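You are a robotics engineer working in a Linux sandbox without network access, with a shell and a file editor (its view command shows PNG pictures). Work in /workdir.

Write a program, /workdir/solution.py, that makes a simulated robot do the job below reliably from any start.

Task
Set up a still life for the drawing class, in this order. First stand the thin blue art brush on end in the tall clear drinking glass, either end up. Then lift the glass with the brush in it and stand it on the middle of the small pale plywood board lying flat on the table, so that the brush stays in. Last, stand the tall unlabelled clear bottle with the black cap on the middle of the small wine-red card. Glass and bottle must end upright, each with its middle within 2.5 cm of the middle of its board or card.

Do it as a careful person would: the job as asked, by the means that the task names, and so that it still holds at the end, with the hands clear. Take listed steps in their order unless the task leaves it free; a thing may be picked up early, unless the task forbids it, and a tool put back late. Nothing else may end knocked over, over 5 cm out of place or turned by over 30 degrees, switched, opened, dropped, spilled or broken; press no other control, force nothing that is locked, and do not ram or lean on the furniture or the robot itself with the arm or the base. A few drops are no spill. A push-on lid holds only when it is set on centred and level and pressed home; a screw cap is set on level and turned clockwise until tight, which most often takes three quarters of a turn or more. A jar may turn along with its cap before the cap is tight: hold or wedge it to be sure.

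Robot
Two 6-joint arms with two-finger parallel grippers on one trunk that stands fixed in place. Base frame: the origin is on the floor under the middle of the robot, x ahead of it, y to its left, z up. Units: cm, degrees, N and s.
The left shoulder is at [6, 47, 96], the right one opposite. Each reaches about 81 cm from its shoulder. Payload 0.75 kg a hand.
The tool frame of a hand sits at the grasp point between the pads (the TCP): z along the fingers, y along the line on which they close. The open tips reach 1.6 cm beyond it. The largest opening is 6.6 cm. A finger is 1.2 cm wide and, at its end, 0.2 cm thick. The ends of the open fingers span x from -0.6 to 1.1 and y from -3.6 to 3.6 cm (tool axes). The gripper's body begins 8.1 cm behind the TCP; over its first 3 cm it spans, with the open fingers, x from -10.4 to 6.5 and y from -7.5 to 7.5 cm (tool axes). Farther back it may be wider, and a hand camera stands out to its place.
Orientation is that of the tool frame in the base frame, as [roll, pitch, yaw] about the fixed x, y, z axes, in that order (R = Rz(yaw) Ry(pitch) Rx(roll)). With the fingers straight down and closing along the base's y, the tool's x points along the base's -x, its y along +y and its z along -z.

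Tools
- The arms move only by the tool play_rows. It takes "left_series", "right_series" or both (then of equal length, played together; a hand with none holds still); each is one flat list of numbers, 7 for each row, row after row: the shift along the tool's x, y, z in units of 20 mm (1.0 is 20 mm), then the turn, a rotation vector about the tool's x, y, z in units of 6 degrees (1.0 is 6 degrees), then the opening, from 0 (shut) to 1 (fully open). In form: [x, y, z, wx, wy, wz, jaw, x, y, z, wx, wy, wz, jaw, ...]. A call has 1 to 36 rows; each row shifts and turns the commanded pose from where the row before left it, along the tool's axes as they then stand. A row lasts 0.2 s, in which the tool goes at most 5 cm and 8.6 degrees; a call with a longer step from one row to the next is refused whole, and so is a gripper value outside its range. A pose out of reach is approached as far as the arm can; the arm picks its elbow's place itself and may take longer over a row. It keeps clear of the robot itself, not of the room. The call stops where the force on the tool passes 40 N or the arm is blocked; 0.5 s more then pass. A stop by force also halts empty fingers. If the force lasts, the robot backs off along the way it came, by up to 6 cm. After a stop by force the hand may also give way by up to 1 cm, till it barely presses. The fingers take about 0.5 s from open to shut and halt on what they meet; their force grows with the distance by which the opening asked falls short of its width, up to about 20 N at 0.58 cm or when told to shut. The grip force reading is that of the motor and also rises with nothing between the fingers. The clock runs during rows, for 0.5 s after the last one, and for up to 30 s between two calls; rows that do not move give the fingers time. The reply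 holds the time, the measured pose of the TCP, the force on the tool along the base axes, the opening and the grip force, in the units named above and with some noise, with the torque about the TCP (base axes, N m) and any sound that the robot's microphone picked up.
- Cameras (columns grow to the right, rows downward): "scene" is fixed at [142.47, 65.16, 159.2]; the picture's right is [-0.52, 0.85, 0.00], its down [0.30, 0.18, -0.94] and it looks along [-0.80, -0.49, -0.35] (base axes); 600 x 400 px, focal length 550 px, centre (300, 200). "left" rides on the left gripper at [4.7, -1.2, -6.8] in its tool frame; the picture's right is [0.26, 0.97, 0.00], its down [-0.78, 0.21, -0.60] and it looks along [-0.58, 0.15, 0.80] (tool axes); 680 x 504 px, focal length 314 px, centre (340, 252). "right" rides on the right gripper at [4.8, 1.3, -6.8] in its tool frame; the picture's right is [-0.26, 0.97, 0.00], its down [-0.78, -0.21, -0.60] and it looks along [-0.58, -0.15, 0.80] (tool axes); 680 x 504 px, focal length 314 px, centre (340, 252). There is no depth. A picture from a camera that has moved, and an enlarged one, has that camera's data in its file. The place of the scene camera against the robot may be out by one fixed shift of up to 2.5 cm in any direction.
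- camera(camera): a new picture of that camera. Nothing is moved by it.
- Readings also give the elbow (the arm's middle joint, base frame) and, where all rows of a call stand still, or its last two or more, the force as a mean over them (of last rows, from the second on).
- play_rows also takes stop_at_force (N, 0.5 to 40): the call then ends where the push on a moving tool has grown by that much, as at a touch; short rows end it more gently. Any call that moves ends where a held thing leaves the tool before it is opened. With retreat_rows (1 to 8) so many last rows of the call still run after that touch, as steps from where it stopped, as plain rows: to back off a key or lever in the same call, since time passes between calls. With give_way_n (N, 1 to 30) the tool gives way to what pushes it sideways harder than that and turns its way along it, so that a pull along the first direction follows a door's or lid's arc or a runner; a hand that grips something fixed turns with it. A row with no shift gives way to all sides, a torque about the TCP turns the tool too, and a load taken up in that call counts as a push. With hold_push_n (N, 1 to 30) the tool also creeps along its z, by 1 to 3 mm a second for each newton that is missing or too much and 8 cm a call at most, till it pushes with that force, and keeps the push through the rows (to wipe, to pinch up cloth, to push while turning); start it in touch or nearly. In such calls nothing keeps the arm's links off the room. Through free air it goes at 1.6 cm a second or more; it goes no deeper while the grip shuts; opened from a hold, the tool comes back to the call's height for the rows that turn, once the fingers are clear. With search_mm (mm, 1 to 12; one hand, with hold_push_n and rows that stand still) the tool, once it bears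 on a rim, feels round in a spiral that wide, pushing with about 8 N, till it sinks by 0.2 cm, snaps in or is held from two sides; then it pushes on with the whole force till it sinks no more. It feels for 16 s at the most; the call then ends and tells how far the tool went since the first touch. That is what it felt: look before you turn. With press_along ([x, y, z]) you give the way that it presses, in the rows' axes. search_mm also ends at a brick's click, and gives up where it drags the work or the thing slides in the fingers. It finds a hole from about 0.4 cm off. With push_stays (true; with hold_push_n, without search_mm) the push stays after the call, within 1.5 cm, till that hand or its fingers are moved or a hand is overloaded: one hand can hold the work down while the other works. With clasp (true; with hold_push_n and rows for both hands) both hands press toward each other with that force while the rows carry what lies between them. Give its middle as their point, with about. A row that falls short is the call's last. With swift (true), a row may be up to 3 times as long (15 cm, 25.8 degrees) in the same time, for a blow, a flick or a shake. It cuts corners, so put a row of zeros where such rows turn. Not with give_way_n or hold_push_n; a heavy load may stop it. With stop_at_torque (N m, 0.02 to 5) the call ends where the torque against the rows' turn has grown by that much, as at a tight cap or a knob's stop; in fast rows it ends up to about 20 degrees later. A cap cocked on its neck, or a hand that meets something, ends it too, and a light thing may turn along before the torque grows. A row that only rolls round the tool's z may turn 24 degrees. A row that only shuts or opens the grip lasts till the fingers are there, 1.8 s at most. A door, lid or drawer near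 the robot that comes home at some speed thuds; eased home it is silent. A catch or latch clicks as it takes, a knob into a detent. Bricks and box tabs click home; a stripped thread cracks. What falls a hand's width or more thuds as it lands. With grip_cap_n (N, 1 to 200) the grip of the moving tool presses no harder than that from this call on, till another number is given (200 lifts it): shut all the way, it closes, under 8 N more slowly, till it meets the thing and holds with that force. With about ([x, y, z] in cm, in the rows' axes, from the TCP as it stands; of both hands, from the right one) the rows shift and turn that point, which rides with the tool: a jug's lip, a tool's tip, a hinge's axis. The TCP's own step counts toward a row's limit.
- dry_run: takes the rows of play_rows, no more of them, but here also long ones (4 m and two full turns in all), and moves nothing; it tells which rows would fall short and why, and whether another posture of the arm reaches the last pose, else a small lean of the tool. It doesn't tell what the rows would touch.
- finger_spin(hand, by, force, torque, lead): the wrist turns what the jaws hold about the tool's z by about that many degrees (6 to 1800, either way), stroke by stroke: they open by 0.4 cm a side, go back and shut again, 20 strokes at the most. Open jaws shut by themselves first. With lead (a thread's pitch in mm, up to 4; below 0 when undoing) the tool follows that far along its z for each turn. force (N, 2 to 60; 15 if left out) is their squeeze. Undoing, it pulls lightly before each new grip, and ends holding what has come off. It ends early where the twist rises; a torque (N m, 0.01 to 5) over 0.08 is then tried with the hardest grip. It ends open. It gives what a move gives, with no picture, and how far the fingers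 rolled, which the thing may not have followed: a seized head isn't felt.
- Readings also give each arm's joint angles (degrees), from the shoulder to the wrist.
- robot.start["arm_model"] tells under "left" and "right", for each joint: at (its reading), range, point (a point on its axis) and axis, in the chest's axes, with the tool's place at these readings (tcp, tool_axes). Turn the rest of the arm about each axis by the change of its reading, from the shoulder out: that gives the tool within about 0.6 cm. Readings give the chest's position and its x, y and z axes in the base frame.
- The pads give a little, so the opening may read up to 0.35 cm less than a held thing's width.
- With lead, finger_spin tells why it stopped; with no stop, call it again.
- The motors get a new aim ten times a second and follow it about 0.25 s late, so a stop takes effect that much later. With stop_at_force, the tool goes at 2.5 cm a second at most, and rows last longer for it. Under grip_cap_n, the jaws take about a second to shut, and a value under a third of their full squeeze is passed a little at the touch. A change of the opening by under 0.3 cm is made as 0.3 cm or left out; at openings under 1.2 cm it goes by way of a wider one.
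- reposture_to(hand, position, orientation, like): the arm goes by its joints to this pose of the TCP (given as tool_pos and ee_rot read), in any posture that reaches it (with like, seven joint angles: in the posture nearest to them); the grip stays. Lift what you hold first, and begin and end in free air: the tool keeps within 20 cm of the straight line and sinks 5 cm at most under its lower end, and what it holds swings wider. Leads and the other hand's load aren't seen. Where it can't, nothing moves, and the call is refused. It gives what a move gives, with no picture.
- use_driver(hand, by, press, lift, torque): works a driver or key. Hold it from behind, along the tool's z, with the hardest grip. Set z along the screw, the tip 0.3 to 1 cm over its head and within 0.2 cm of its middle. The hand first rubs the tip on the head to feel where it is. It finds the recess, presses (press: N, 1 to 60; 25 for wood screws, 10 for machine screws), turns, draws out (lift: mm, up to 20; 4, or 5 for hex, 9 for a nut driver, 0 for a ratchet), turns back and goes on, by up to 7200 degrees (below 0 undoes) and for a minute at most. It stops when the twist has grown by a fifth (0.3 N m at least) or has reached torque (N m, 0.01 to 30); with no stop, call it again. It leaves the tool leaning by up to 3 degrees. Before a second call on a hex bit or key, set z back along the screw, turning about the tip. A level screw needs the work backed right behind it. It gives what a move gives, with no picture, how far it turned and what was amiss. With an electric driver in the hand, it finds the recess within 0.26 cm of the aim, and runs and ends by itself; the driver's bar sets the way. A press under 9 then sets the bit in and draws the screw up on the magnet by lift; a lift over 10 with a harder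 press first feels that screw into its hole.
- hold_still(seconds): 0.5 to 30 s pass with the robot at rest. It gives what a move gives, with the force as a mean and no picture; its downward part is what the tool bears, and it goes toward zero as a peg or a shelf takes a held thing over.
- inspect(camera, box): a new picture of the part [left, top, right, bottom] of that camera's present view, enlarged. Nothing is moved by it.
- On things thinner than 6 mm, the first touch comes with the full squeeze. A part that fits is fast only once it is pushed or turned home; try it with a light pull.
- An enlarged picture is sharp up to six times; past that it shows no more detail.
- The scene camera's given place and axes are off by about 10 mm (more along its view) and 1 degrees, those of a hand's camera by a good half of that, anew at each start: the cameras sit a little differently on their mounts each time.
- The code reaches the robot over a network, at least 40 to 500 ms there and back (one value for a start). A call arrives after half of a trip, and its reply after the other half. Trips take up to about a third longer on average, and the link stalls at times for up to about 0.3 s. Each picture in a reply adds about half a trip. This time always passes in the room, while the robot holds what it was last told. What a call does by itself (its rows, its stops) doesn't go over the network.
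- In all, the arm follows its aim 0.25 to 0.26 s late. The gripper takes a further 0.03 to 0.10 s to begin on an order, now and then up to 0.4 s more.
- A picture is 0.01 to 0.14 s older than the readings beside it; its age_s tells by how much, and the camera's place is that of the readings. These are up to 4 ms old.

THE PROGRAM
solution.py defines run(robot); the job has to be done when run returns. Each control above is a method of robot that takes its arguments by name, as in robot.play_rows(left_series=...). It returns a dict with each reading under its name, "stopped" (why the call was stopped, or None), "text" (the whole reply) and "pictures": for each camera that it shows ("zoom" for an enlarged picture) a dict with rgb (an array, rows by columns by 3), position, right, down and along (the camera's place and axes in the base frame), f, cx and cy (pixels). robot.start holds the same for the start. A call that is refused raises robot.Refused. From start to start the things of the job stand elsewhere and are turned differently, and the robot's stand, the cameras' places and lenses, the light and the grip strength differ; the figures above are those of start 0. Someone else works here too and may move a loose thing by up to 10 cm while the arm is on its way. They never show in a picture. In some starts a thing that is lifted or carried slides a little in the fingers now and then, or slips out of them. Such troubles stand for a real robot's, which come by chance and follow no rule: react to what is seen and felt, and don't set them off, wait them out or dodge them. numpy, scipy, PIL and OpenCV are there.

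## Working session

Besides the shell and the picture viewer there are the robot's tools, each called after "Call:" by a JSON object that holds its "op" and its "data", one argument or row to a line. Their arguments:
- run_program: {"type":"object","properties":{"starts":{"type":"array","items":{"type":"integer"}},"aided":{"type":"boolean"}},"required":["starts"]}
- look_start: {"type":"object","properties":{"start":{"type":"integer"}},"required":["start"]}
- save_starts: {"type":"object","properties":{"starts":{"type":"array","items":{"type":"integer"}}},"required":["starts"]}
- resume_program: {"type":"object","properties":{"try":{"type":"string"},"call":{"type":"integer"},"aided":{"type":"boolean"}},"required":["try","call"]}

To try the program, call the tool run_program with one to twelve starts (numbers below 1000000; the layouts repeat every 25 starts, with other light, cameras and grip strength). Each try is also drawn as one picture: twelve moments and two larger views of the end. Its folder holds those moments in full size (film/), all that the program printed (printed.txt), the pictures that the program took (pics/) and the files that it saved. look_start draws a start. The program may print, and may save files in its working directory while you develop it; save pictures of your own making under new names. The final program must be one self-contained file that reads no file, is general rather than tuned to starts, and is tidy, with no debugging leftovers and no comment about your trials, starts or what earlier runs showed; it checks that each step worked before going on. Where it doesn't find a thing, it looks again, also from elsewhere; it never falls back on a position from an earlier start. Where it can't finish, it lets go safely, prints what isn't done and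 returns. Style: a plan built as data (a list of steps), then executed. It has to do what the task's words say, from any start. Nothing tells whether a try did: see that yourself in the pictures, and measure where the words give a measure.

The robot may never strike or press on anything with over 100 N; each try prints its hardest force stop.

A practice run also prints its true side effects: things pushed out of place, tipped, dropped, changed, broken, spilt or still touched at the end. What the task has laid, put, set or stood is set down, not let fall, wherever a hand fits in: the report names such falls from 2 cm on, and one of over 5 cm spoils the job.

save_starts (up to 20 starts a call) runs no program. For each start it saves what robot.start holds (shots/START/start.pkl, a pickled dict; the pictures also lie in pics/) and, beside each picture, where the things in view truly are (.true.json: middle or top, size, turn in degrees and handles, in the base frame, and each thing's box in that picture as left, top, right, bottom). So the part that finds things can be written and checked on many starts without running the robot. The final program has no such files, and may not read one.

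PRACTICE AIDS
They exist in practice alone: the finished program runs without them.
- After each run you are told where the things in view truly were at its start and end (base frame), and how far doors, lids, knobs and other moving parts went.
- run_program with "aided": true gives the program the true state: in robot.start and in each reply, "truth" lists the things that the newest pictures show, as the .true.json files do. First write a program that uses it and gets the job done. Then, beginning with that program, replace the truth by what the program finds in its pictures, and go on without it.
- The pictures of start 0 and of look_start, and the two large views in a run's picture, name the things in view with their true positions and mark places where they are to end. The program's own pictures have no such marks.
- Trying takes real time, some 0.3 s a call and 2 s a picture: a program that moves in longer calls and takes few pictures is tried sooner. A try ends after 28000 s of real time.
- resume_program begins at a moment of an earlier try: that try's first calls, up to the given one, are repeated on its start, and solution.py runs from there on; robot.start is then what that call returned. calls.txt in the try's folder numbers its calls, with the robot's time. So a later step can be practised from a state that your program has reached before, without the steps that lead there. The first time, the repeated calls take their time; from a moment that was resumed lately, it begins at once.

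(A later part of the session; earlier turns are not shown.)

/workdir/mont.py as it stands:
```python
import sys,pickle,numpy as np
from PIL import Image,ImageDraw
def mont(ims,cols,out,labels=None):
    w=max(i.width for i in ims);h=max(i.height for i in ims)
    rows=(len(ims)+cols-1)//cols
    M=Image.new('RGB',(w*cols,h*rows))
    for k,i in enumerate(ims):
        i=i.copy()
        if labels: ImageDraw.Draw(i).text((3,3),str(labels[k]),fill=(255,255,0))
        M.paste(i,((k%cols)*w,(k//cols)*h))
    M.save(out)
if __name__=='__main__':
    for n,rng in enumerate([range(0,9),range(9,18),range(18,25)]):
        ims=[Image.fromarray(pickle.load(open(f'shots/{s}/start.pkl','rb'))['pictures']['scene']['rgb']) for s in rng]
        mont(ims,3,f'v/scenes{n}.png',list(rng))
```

View /workdir/v/scenes0.png

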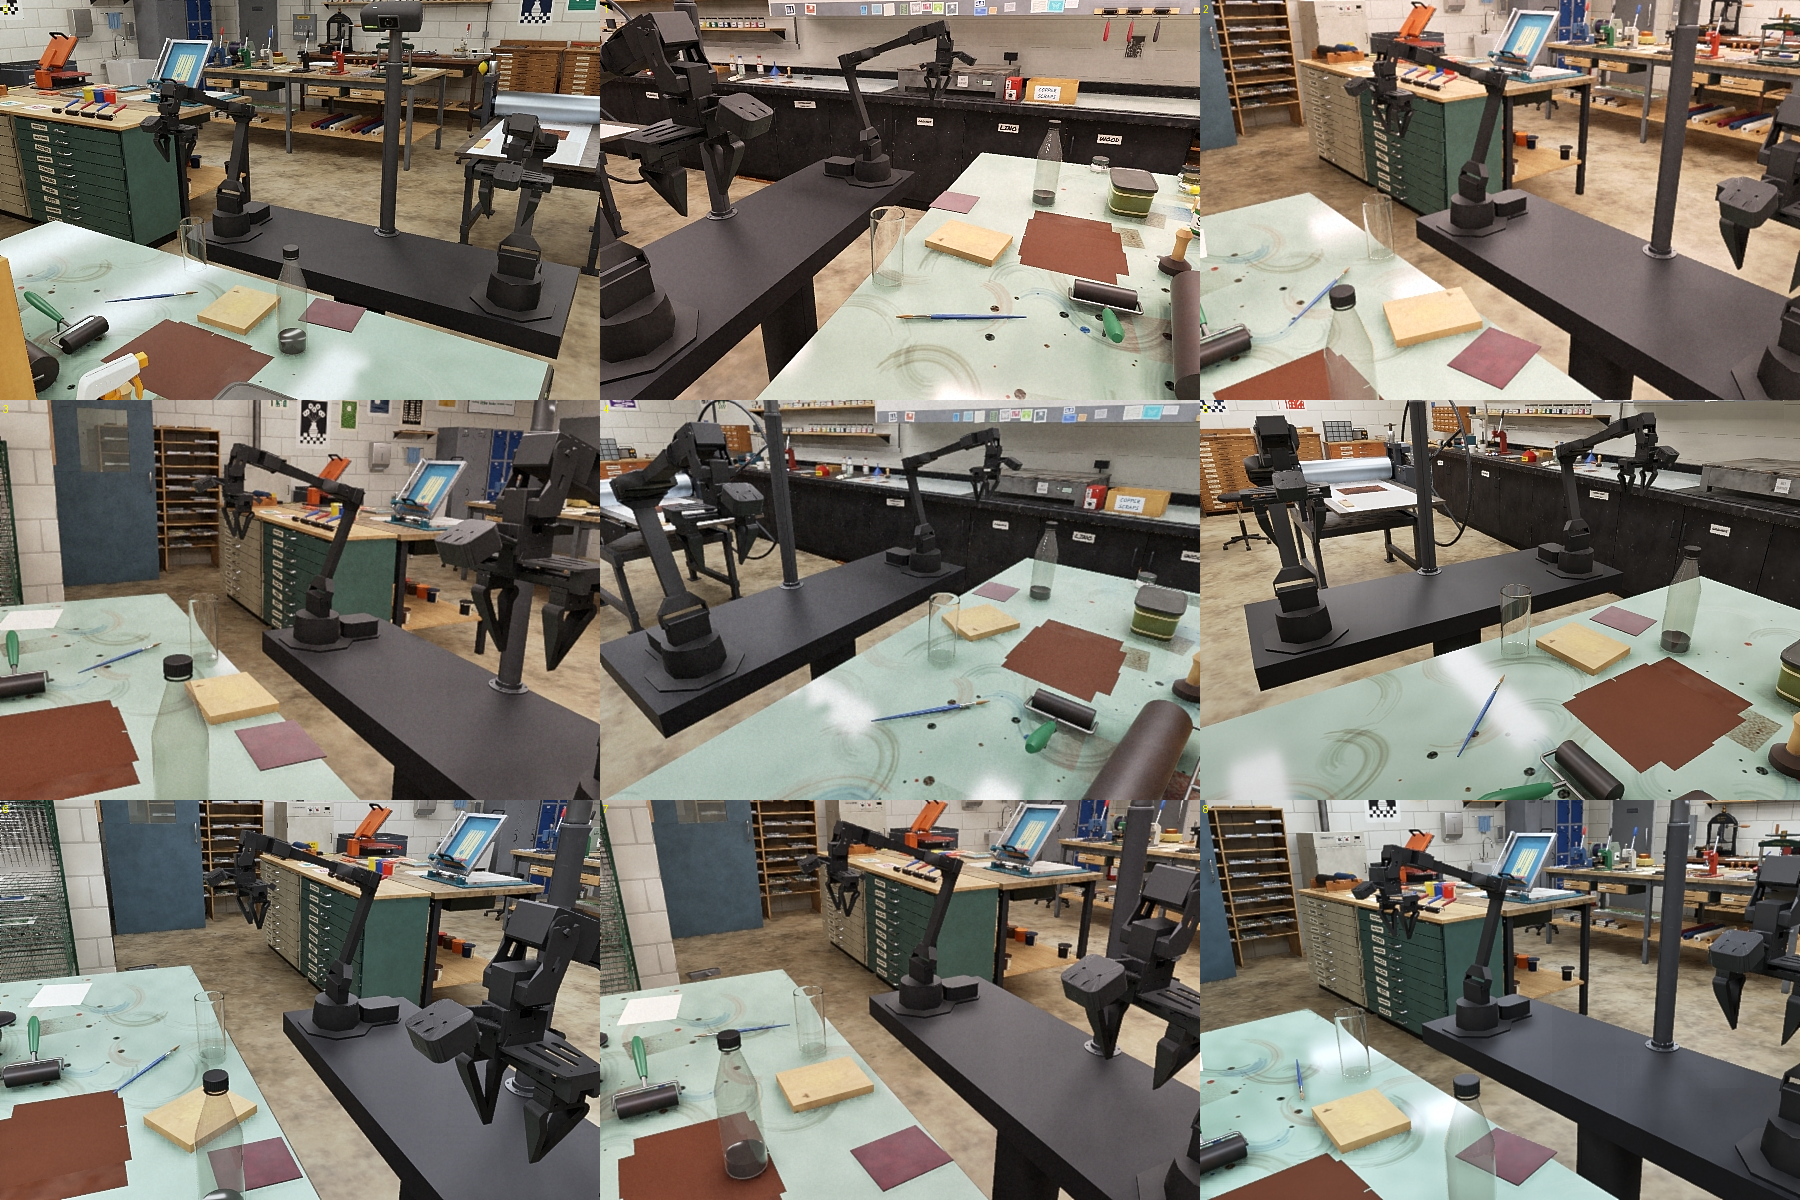

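View /workdir/v/scenes1.png

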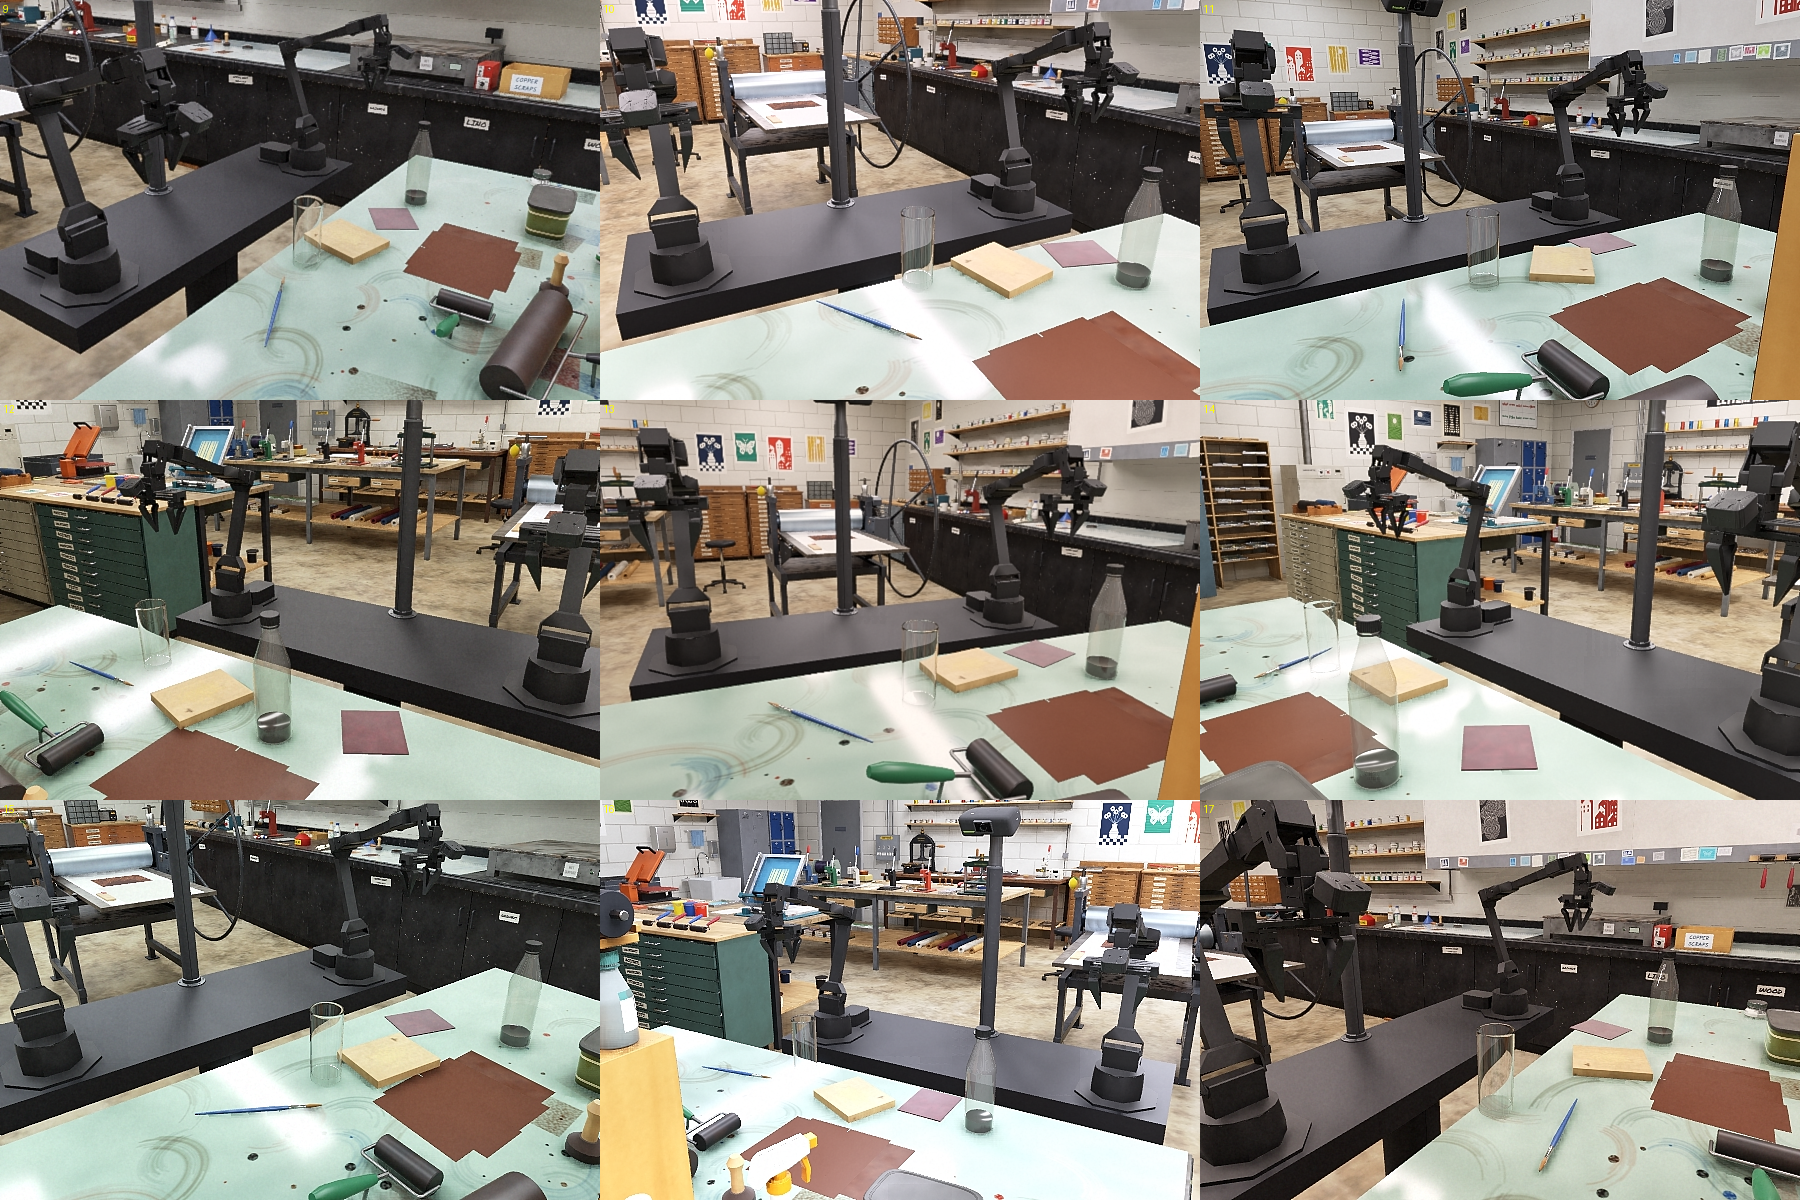

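```bash
cd /workdir && cat > kin.py <<'E'
import numpy as np, pickle
from scipy.spatial.transform import Rotation as Rot
def rot(axis,deg): 
    a={'x':[1,0,0],'y':[0,1,0],'z':[0,0,1]}[axis] if isinstance(axis,str) else axis
    return Rot.from_rotvec(np.radians(deg)*np.array(a,float)).as_matrix()
def hand_axes(yaw,pitch,roll=0.0):
    """fingers point along heading yaw, pitch below the horizontal; roll 0: hand camera below/behind, 180: on top"""
    return rot('z',yaw)@rot('y',90+pitch)@rot('z',roll)
UP,FORE,HAND,BEND=30.585,30.0,19.98,11.23
class Kin:
    def __init__(s,side):
        s.sg=1 if side=='right' else -1
        s.sh=np.array([6,-47.0*s.sg,96.0])
    def fk(s,q):
        q1,q2,_,q4,q5,q6,q7=q
        A=rot('z',s.sg*q1); e=s.sh+A@rot('y',q2+BEND)@[0,0,UP]
        F=A@rot('y',q2+q4); w=e+F@[0,0,FORE]
        R=F@rot('z',s.sg*q5)@rot('y',q6)@rot('z',s.sg*q7)
        return w+HAND*R[:,2],R,e,w
    def ik(s,p,R):
        w=np.array(p)-HAND*R[:,2]-s.sh
        d=np.linalg.norm(w)
        if d>UP+FORE-0.01: return []
        az=np.degrees(np.arctan2(w[1],w[0])); lean=np.degrees(np.arctan2(np.hypot(w[0],w[1]),w[2]))
        a=np.degrees(np.arccos((UP**2+d*d-FORE**2)/(2*UP*d))); b=np.degrees(np.arccos((FORE**2+d*d-UP**2)/(2*FORE*d)))
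        q2=lean-a-BEND; q4=lean+b-q2
        M=(rot('z',az)@rot('y',q2+q4)).T@R
        q6=np.degrees(np.arccos(np.clip(M[2,2],-1,1))); q5=np.degrees(np.arctan2(M[1,2],M[0,2])); q7=np.degrees(np.arctan2(M[2,1],-M[2,0]))
        wr=lambda x:(x+180)%360-180
        return [np.array([s.sg*az,q2,0,q4,s.sg*q5,q6,s.sg*q7]),np.array([s.sg*az,q2,0,q4,s.sg*wr(q5+180),-q6,s.sg*wr(q7+180)])]
def pose(r,side):
    return np.array(r[side+'_tool_pos'],float),Rot.from_euler('xyz',r[side+'_ee_rot'],degrees=True).as_matrix()
def rows_between(p0,R0,p1,R1,jaw,step=3.0,turn=7.0):
    rv=Rot.from_matrix(R0.T@R1).as_rotvec()
    n=max(1,int(np.ceil(max(np.linalg.norm(p1-p0)/step,np.degrees(np.linalg.norm(rv))/turn))))
    out=[];R=R0
    for i in range(n):
        out+=list(R.T@(p1-p0)/n/2)+list(np.degrees(rv)/n/6)+[jaw]
        R=R@Rot.from_rotvec(rv/n).as_matrix()
    return [float(x) for x in out]
if __name__=='__main__':
    st=pickle.load(open('shots/0/start.pkl','rb'))
    for side in('left','right'):
        k=Kin(side);q=st['arm_model'][side]['at']
        p,R,e,w=k.fk(q);print(p,R.round(4),e,w);print(k.ik(p,R))
    print(hand_axes(0,90).round(2))
E
python3 kin.py
cat > solution.py <<'E'
import sys; sys.path.insert(0,'/workdir')
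import numpy as np, pickle
from scipy.spatial.transform import Rotation as Rot
def rot(axis,deg): 
    a={'x':[1,0,0],'y':[0,1,0],'z':[0,0,1]}[axis]
    return Rot.from_rotvec(np.radians(deg)*np.array(a,float)).as_matrix()
def hand_axes(yaw,pitch,roll=0.0):
    return rot('z',yaw)@rot('y',90+pitch)@rot('z',roll)
def pose(r,side):
    return np.array(r[side+'_tool_pos'],float),Rot.from_euler('xyz',r[side+'_ee_rot'],degrees=True).as_matrix()
def rows_between(p0,R0,p1,R1,jaw,step=3.0,turn=7.0):
    rv=Rot.from_matrix(R0.T@R1).as_rotvec()
    n=max(1,int(np.ceil(max(np.linalg.norm(p1-p0)/step,np.degrees(np.linalg.norm(rv))/turn))))
    out=[];R=R0
    for i in range(n):
        out+=list(R.T@(p1-p0)/n/2)+list(np.degrees(rv)/n/6)+[jaw]
        R=R@Rot.from_rotvec(rv/n).as_matrix()
    return [float(x) for x in out]
def run(robot):
    log=[]
    T={t['name']:t for t in robot.start['truth']} if isinstance(robot.start['truth'],list) else None
    print(robot.start['truth'])
    def rec(tag,r):
        log.append((tag,r)); print(tag,list(r.get('pictures',{}).keys()),r['stopped']); return r
    for box in ([165,205,225,285],[250,240,340,360],[100,270,200,330]):
        r=rec('zoom',robot.inspect(camera='scene',box=box))
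    print(r['text'])
    side='right'
    p,R=pose(robot.start,side)
    def go(p1,R1,jaw=1.0):
        nonlocal p,R
        p1=np.array(p1,float)
        r=rec('go',robot.play_rows(**{side+'_series':rows_between(p,R,p1,R1,jaw)}))
        p,R=p1,R1
        pm,Rm=pose(r,side)
        print('  err',(pm-p).round(2),np.degrees(Rot.from_matrix(Rm@R.T).as_rotvec()).round(2),r[side+'_joint angles'],r[side+'_ft_force'],r['clock'])
        return r
    r=go([35,-35,125],hand_axes(20,90)); print(r['text'])
    go([35,-35,125],hand_axes(20,90))
    go([35,-35,125],hand_axes(20,90),0.0)
    go([42,-30,125],hand_axes(20,90),0.0)
    go([42,-30,125],hand_axes(20,90,90),1)
    go([42,-30,125],hand_axes(20,50,150),1)
    go([42,-30,125],hand_axes(50,30,180),1)
    go([42,-32,115],hand_axes(50,30,180),1)
    go([38,-37,108],hand_axes(50,20,180),1)
    go([39,-36,101],hand_axes(50,20,180),1)
    r=rec('cam',robot.camera(camera='scene'))
    r=rec('cam',robot.camera(camera='right'))
    r=rec('zoom',robot.inspect(camera='right',box=[200,50,500,350]))
    r=rec('hold',robot.hold_still(seconds=1)); print(r['text'])
    pickle.dump(log,open('log.pkl','wb'))
E
```

```text
[ 29.98013226  47.06213857 115.74120627] [[-1.0e+00  6.0e-04 -9.6e-03]
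 [ 6.0e-04  1.0e+00 -7.0e-04]
 [ 9.6e-03 -7.0e-04 -1.0e+00]] [  1.69584196  46.98647804 126.28062525] [ 30.17188258  47.07593846 135.72028136]
[array([-1.8000e-01, -1.9320e+01,  0.0000e+00,  9.0980e+01,  4.0000e-02,
        1.0889e+02, -2.0000e-01]), array([  -0.18,  -19.32,    0.  ,   90.98, -179.96, -108.89,  179.8 ])]
[ 30.0061563  -47.00089051 115.71682456] [[-9.999e-01  3.100e-03 -1.060e-02]
 [ 3.100e-03  1.000e+00  2.000e-04]
 [ 1.060e-02  1.000e-04 -9.999e-01]] [  1.73281875 -46.99925524 126.2858612 ] [ 30.21886903 -47.00422699 135.69569195]
[array([-1.0000e-02, -1.9250e+01,  0.0000e+00,  9.0970e+01,  1.0000e-02,
        1.0889e+02,  1.7000e-01]), array([-1.0000e-02, -1.9250e+01,  0.0000e+00,  9.0970e+01, -1.7999e+02,
       -1.0889e+02, -1.7983e+02])]
[[-1.  0.  0.]
 [ 0.  1.  0.]
 [-0.  0. -1.]]
```

Call:
{"op": "run_program", "data": {
  "starts": [0],
  "aided": true
}}

```text
start 0: the program ran to its end; ended at 20 s after 17 calls; force stops 0; side effects: none; picture: runs/003_start0/film.png
truly, at the start (base frame, cm): art brush middle [61.5, -28.0, 90.5], turned 131.0 degrees; tall glass middle [45.2, -28.2, 97.5], turned -54.0 degrees; rough plywood blank middle [55.5, -5.3, 90.9], turned 3.0 degrees; drawing ink bottle middle [61.5, 12.9, 101.4], turned -41.0 degrees; book cover board middle [45.7, 14.1, 90.1], turned -173.0 degrees
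truly, at the end (base frame, cm): art brush middle [61.5, -28.0, 90.5], turned 131.0 degrees; tall glass middle [45.2, -28.2, 97.5], turned -54.0 degrees; rough plywood blank middle [55.5, -5.3, 90.9], turned 3.0 degrees; drawing ink bottle middle [61.5, 12.9, 101.4], turned -41.0 degrees; book cover board middle [45.7, 14.1, 90.1], turned -173.0 degrees
t_ee_rot: [-179.8, -0.1, -163.2]
right_ft_force: [-13.2, -6.6, -18.9]
right_torque: [0.07, -0.37, -0.01]
right_grip_width: 6.59
right_finger_force: 0.0
right_joint angles: [20.2, -0.6, 0.0, 55.1, -0.2, 125.7, 3.2]
right_elbow: [11.31, -45.12, 126.09]
right hand out of reach, approached as far as the arm can: row 6 (row 6: joint 5 at its end (1 is at the shoulder); short by 2.3 cm and 3.0 degrees)
right joints allow a turn about the tool's z of: [170.0, -170.0]
chest position: [0.0, 0.0, 95.98]
chest axes: [[1.0, 0.0, 0.0], [0.0, 1.0, 0.0], [0.0, 0.0, 1.0]]
go [] None
  err [-0.87 -1.69 -1.47] [-0.22  0.03 -3.1 ] [20.2, -0.6, 0.0, 55.0, -0.2, 125.7, 3.2] [-13.9, -7.9, -19.4] 3.2
go [] None
  err [-0.88 -1.61 -1.48] [-0.32 -0.   -2.9 ] [20.4, -0.6, 0.0, 55.1, -0.3, 125.7, 3.1] [-8.5, -3.7, -12.1] 4.4
go [] None
  err [-7.07 -6.16 -1.59] [-0.22  0.03 -3.  ] [20.7, 1.2, 0.0, 53.1, -0.3, 125.8, 3.5] [-13.5, -7.3, -18.1] 5.2
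go [] None
  err [-7.   -6.14 -1.57] [-0.19 -0.06 -2.4 ] [20.7, 1.3, 0.0, 52.8, -0.2, 125.8, 92.9] [-10.4, -5.3, -14.0] 8.9
go [] None
  err [-6.7  -5.92 -1.66] [-0.19  0.29 -2.52] [23.0, -27.0, 0.0, 90.8, -3.7, 76.7, 155.0] [9.6, 2.1, 12.3] 11.7
go [] None
  err [-6.61 -6.08 -1.65] [-0.82 -0.03 -2.95] [-5.3, -32.2, 0.0, 104.9, 46.6, 69.2, 125.7] [9.4, 0.8, 8.7] 13.3
go [] None
  err [-6.82 -5.88 -1.51] [-0.11  0.03 -2.49] [-11.8, -34.6, 0.0, 125.7, 56.5, 63.1, 105.5] [10.7, -2.1, 7.0] 14.8
go [] None
  err [-7.16 -5.81 -1.24] [-0.74 -0.72 -2.62] [-38.4, -36.1, 0.0, 145.9, 72.4, 79.3, 71.6] [3.2, 1.8, 5.7] 16.3
go [] None
  err [-6.99 -5.83 -1.12] [-0.28 -0.96 -2.64] [-33.1, -25.2, 0.0, 154.8, 80.5, 70.3, 52.8] [-0.3, -3.3, 6.3] 17.6
cam ['scene'] None
cam ['right'] None
zoom ['zoom'] None
hold [] None
clock: 19.8
left_tool_pos: [29.99, 47.04, 115.76]
left_ee_rot: [-179.9, -0.5, 180.0]
left_ft_force: [0.8, -0.9, 0.7]
left_mean force: [0.52, -0.28, 1.01]
left_torque: [0.11, -0.01, 0.02]
left_grip_width: 6.59
left_finger_force: 0.0
left_joint angles: [-0.2, -19.3, 0.0, 91.0, 0.1, 108.9, -0.2]
left_elbow: [1.69, 47.0, 126.29]
right_tool_pos: [32.01, -41.78, 99.82]
right_ee_rot: [177.8, -70.5, 49.4]
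right_ft_force: [-0.8, -3.8, 7.5]
right_mean force: [-0.73, -3.89, 7.17]
right_torque: [0.15, 0.0, 0.34]
right_grip_width: 6.59
right_finger_force: 0.0
right_joint angles: [-33.0, -25.0, 0.0, 154.9, 80.8, 70.2, 52.6]
right_elbow: [-0.08, -42.98, 125.69]
chest position: [0.0, 0.0, 95.98]
chest axes: [[1.0, 0.0, 0.0], [0.0, 1.0, 0.0], [0.0, 0.0, 1.0]]
```

```bash
cd /workdir && ls -R runs/003_start0 | head -40; head -c 2500 runs/003_start0/printed.txt; cat runs/003_start0/calls.txt | cut -c1-150; python3 -c "
from mont import *
import glob
fs=sorted(glob.glob('runs/003_start0/pics/*.png'));print(fs,[Image.open(f).size for f in fs])
mont([Image.open(f) for f in fs if '000_' not in f],3,'v/a.png')"
```

```text
runs/003_start0:
calls.txt
film
film.png
log.pkl
pics
printed.txt
solution.py

runs/003_start0/film:
00_0s.png
01_0s.png
02_5s.png
03_5s.png
04_12s.png
05_12s.png
06_18s.png
07_18s.png
08_18s.png
09_18s.png
10_20s.png
11_20s.png

runs/003_start0/pics:
000_left.json
000_left.png
000_right.json
000_right.png
000_scene.json
000_scene.png
001_zoom.json
001_zoom.png
002_zoom.json
002_zoom.png
003_zoom.json
003_zoom.png
017_scene.json
017_scene.png
018_right.json
018_right.png
[{'name': 'art brush', 'centre': [61.5, -28.0, 90.5], 'size': [22.5, 0.9, 1.0], 'yaw': 131.0, 'tilt': 0, 'foot_top_z': [90.0, 91.0]}, {'name': 'tall glass', 'centre': [45.2, -28.2, 97.5], 'size': [6.4, 6.2, 15.0], 'yaw': -54.0, 'tilt': 0, 'foot_top_z': [90.0, 105.0]}, {'name': 'rough plywood blank', 'centre': [55.5, -5.3, 90.9], 'size': [16.0, 13.0, 1.8], 'yaw': 3.0, 'tilt': 0, 'foot_top_z': [90.0, 91.8]}, {'name': 'drawing ink bottle', 'centre': [61.5, 12.9, 101.4], 'size': [6.4, 6.4, 22.8], 'yaw': -41.0, 'tilt': 0, 'foot_top_z': [90.0, 112.8]}, {'name': 'book cover board', 'centre': [45.7, 14.1, 90.1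], 'size': [11.0, 13.0, 0.3], 'yaw': -173.0, 'tilt': 0, 'foot_top_z': [90.0, 90.3]}]
zoom ['zoom'] None
zoom ['zoom'] None
zoom ['zoom'] None
6.00 times; it has an f, cx and cy of its own
go [] None
  err [-0.88 -1.7  -1.47] [-0.22  0.03 -3.2 ] [20.2, -0.6, 0.0, 55.1, -0.2, 125.7, 3.2] [-13.2, -6.6, -18.9] 2.4
clock: 2.4
left_tool_pos: [29.99, 47.05, 115.76]
left_ee_rot: [-179.9, -0.5, 180.0]
left_ft_force: [0.6, -0.7, 1.8]
left_torque: [0.08, 0.01, 0.05]
left_grip_width: 6.59
left_finger_force: 0.0
left_joint angles: [-0.2, -19.3, 0.0, 91.0, 0.1, 108.9, -0.2]
left_elbow: [1.69, 47.0, 126.29]
right_tool_pos: [34.12, -36.7, 123.53]
right_ee_rot: [-179.8, -0.1, -163.2]
right_ft_force: [-13.2, -6.6, -18.9]
right_torque: [0.07, -0.37, -0.01]
right_grip_width: 6.59
right_finger_force: 0.0
right_joint angles: [20.2, -0.6, 0.0, 55.1, -0.2, 125.7, 3.2]
right_elbow: [11.31, -45.12, 126.09]
right hand out of reach, approached as far as the arm can: row 6 (row 6: joint 5 at its end (1 is at the shoulder); short by 2.3 cm and 3.0 degrees)
right joints allow a turn about the tool's z of: [170.0, -170.0]
chest position: [0.0, 0.0, 95.98]
chest axes: [[1.0, 0.0, 0.0], [0.0, 1.0, 0.0], [0.0, 0.0, 1.0]]
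go [] None
  err [-0.87 -1.69 -1.47] [-0.22  0.03 -3.1 ] [20.2, -0.6, 0.0, 55.0, -0.2, 125.7, 3.2] [-13.9, -7.9, -19.4] 3.2
go [] None
  err [-0.88 -1.61 -1.48] [-0.32 -0.   -2.9 ] [20.4, -0.6, 0.0, 55.1, -0.3, 125.7, 3.1] [-8.5, -3.7, -12.1] 4.4
go [] None
  err [-7.07 -6.16 -1.59] [-0.22  0.03 -3.  ] [20.7, 1.2, 0.0, 53.1, -0.3, 125.8, 3.5] [-13.5, -7.3, -18.1] 5.2
go [] None
  err [-7.   -6.14 -1.57] [-0.19 -0.06 -2.4 ] [20.7, 1.3, 0.0, 52.8, -0.2, 125.8, 92.9] [-10.4, -5.3, -14.0] 8.9
go [] None
  err [-6.7  -5.92 -1.66] [-0.19  0.29 -2.52] [23.0, -27.0, 0.0, 90.8, -3.7, 76.7, 155.0] [9.6, 2.1, 12.3] 11.7
go [] None
  err [-6.61 -6.08 -1.65] [-0.82 -0.03 -2.95] [-5.3, -32.1 0.1 s inspect
2 0.3 s inspect
3 0.5 s inspect
4 2.4 s play_rows
5 3.2 s play_rows
6 4.4 s play_rows
7 5.2 s play_rows
8 8.9 s play_rows
9 11.7 s play_rows
10 13.3 s play_rows
11 14.8 s play_rows
12 16.3 s play_rows
13 17.6 s play_rows
14 17.8 s camera
15 17.9 s camera
16 18.1 s inspect
17 19.8 s hold_still
['runs/003_start0/pics/000_left.png', 'runs/003_start0/pics/000_right.png', 'runs/003_start0/pics/000_scene.png', 'runs/003_start0/pics/001_zoom.png', 'runs/003_start0/pics/002_zoom.png', 'runs/003_start0/pics/003_zoom.png', 'runs/003_start0/pics/017_scene.png', 'runs/003_start0/pics/018_right.png', 'runs/003_start0/pics/019_zoom.png'] [(680, 504), (680, 504), (600, 400), (600, 400), (600, 400), (600, 400), (600, 400), (680, 504), (680, 504)]
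```

View /workdir/v/a.png

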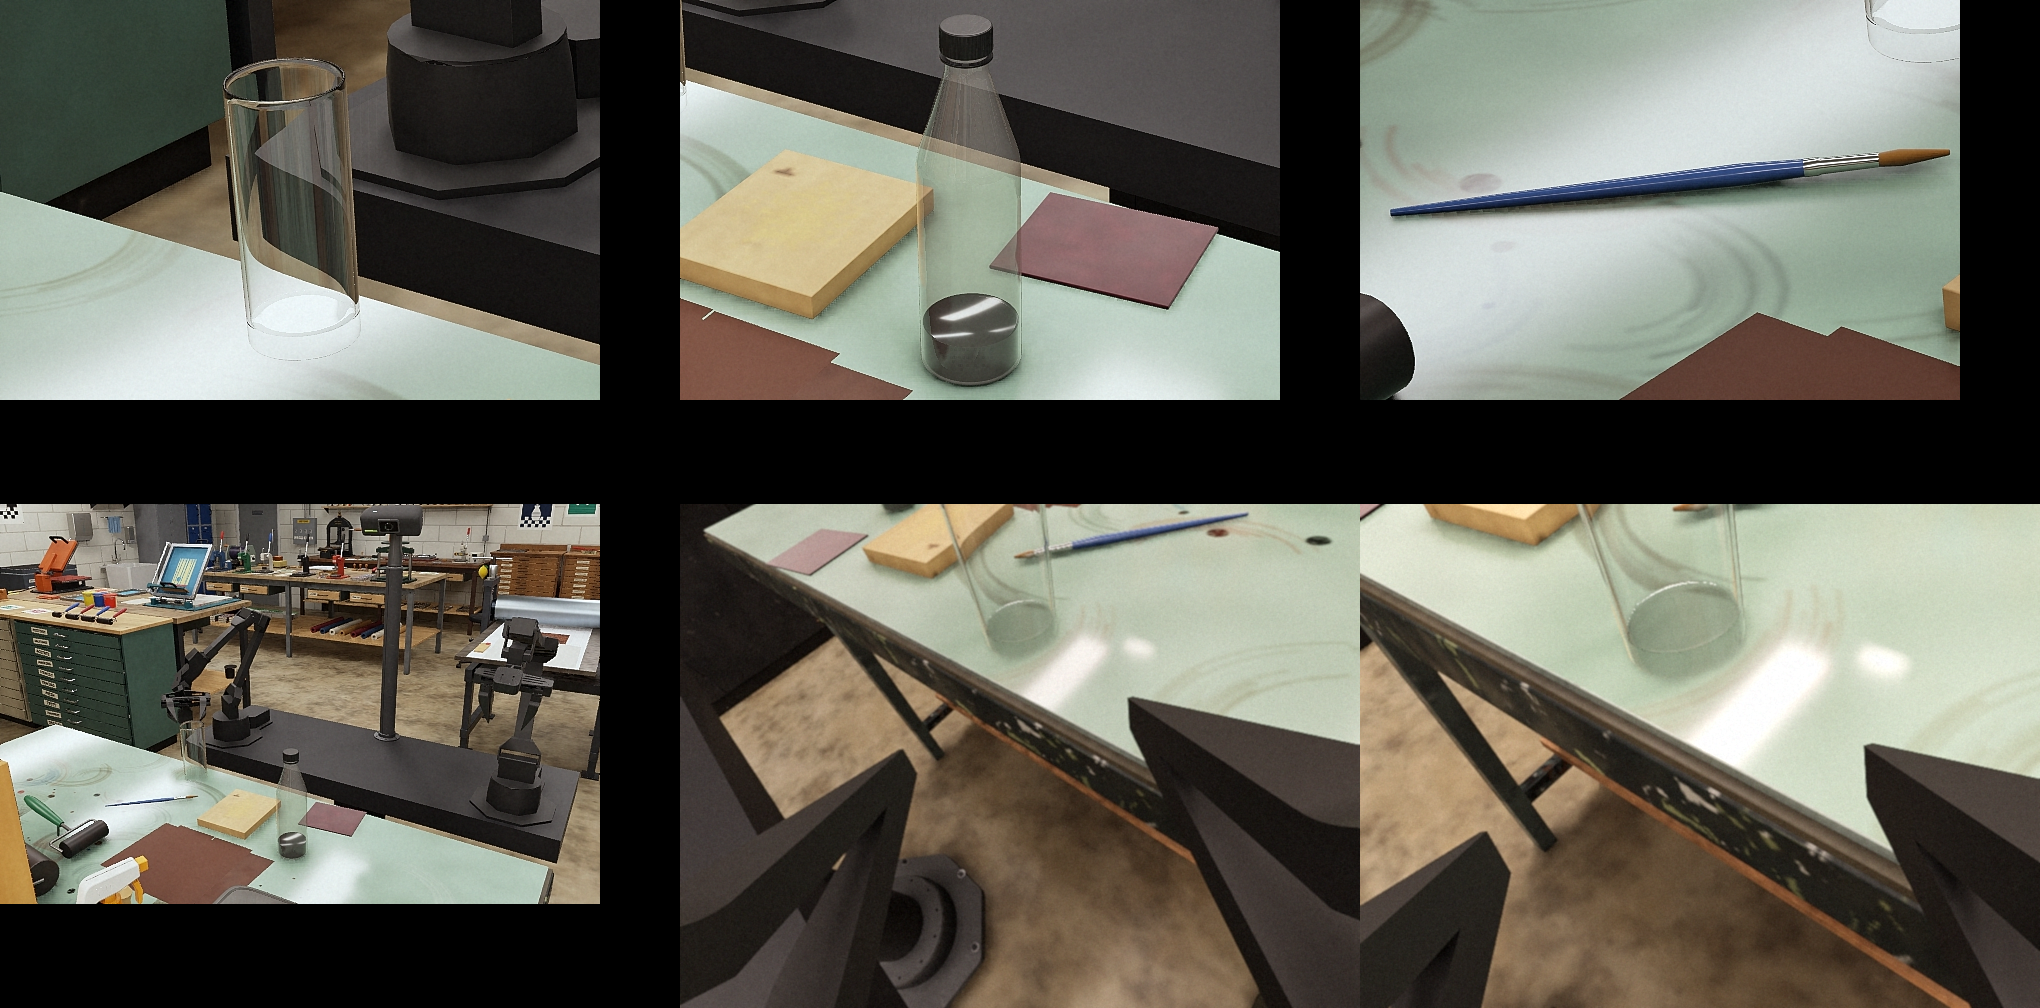

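```bash
cd /workdir && cat > base.py <<'E'
import numpy as np, pickle
from scipy.spatial.transform import Rotation as Rot
def rot(axis,deg): 
    c,s=np.cos(np.radians(deg)),np.sin(np.radians(deg))
    return np.array({'x':[[1,0,0],[0,c,-s],[0,s,c]],'y':[[c,0,s],[0,1,0],[-s,0,c]],'z':[[c,-s,0],[s,c,0],[0,0,1]]}[axis])
def hand_axes(yaw,pitch,roll=0.0):
    return rot('z',yaw)@rot('y',90+pitch)@rot('z',roll)
UP,FORE,HAND,BEND=30.585,30.0,19.98,11.23
LO=np.array([-170,-100,-1,8,-165,12,-165]);HI=np.array([170,66,1,172,165,122,165])
class Kin:
    def __init__(s,side):
        s.sg=1 if side=='right' else -1
        s.sh=np.array([6,-47.0*s.sg,96.0])
    def fk(s,q):
        q1,q2,_,q4,q5,q6,q7=q
        A=rot('z',s.sg*q1); e=s.sh+A@rot('y',q2+BEND)@[0,0,UP]
        F=A@rot('y',q2+q4); w=e+F@[0,0,FORE]
        R=F@rot('z',s.sg*q5)@rot('y',q6)@rot('z',s.sg*q7)
        return w+HAND*R[:,2],R,e,w
    def ik(s,p,R):
        w=np.array(p)-HAND*R[:,2]-s.sh
        d=np.linalg.norm(w)
        if d>UP+FORE-0.6 or d<12: return None
        az=np.degrees(np.arctan2(w[1],w[0])); lean=np.degrees(np.arctan2(np.hypot(w[0],w[1]),w[2]))
        a=np.degrees(np.arccos((UP**2+d*d-FORE**2)/(2*UP*d))); b=np.degrees(np.arccos((FORE**2+d*d-UP**2)/(2*FORE*d)))
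        q2=lean-a-BEND; q4=lean+b-q2
        M=(rot('z',az)@rot('y',q2+q4)).T@R
        q6=np.degrees(np.arccos(np.clip(M[2,2],-1,1))); q5=np.degrees(np.arctan2(M[1,2],M[0,2])); q7=np.degrees(np.arctan2(M[2,1],-M[2,0]))
        q=np.array([s.sg*az,q2,0,q4,s.sg*q5,q6,s.sg*q7])
        return q if (q>=LO).all() and (q<=HI).all() else None
def pose(r,side):
    return np.array(r[side+'_tool_pos'],float),Rot.from_euler('xyz',r[side+'_ee_rot'],degrees=True).as_matrix()
def grid(xs,ys,zs): return np.array(np.meshgrid(xs,ys,zs)).reshape(3,-1).T
HULL=np.vstack([grid([0],[-3.6,0,3.6],[1.6,-2,-5]),grid([-10.4,-6,-2,2,6.5],[-7.5,-4,0,4,7.5],[-8.1,-11.1]),grid([-4,4],[-4,4],[-15,-20]),[[6,0,-6]]])
def clearance(k,q,cyl):
    p,R,e,w=k.fk(q)
    P=np.vstack([p+HULL@R.T,[e+(w-e)*t-[0,0,4] for t in np.linspace(0,1,8)]])
    c=P[:,2].min()-90
    for x,y,r,top in cyl:
        c=min(c,np.hypot(np.maximum(np.hypot(P[:,0]-x,P[:,1]-y)-r,0),np.maximum(P[:,2]-top,0)).min())
    return c
def rows_of(poses,jaw):
    out=[]
    for (p0,R0),(p1,R1) in zip(poses,poses[1:]):
        out.append([*(R0.T@(p1-p0)/2),*(np.degrees(Rot.from_matrix(R0.T@R1).as_rotvec())/6),jaw])
    return np.array(out)
def joint_path(k,q0,q1):
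    for n in range(1,200):
        ps=[k.fk(q0+(q1-q0)*i/n)[:2] for i in range(n+1)]
        r=rows_of(ps,1)
        if np.linalg.norm(r[:,:3],axis=1).max()<2.2 and np.linalg.norm(r[:,3:6],axis=1).max()<1.38 and np.abs(q1-q0).max()/n<12: return ps
E
cat base.py > solution.py; cat >> solution.py <<'E'
def run(robot):
    log=[]; rng=np.random.default_rng(1)
    T={t['name']:t for t in robot.start['truth']}
    print(list(T))
    cyl=[(*T['tall glass']['centre'][:2],3.3,105),(*T['drawing ink bottle']['centre'][:2],3.3,113.2)]
    tgt=(np.array(T['rough plywood blank']['centre'])*0.6+0.4*np.array(T['book cover board']['centre']))
    r=robot.start
    for side in ('right','left'):
        k=Kin(side); q=np.array(r[side+'_joint angles']); home=q.copy()
        n=0
        for it in range(20000):
            if n>=14: break
            rad=np.degrees(np.arctan2(tgt[1]-k.sh[1],tgt[0]-k.sh[0]))
            roll=[0,180,90,-90][n%4]+rng.uniform(-15,15)
            R=hand_axes(rad+rng.uniform(-45,45),rng.uniform(10,85),roll)
            look=R@np.array([-0.27,-0.05*k.sg,0.96]); d=rng.uniform(30,48)
            p=tgt-look*d-R@[4.7,1.2*k.sg,-6.8]
            q1=k.ik(p,R)
            if q1 is None or p[2]<104 or p[0]<22 or p[1]*k.sg>15: continue
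            if min(clearance(k,q+(q1-q)*t,cyl) for t in np.linspace(0,1,25))<5: continue
            q=np.array(r[side+'_joint angles'])
            rows=rows_of(joint_path(k,q,q1),1.0)
            for i in range(0,len(rows),36): r=robot.play_rows(**{side+'_series':rows[i:i+36].ravel().tolist()})
            pm,Rm=pose(r,side); q=np.array(r[side+'_joint angles'])
            print(side,n,'err',(pm-p).round(2),np.degrees(Rot.from_matrix(Rm@R.T).as_rotvec()).round(1),(q-q1).round(1),r[side+'_ft_force'],r['stopped'],'reach' in r['text'])
            r=robot.hold_still(seconds=0.5)
            c=robot.camera(camera=side)
            log.append((side,r,c)); n+=1
        for via in (np.array([0,-30,0,70,0,90,0.]),home):
            q=np.array(r[side+'_joint angles'])
            rows=rows_of(joint_path(k,q,via),1.0)
            for i in range(0,len(rows),36): r=robot.play_rows(**{side+'_series':rows[i:i+36].ravel().tolist()})
    print(c.keys(),c['text'])
    pickle.dump((robot.start,log),open('log.pkl','wb'))
E
```

```text
(no output)
```

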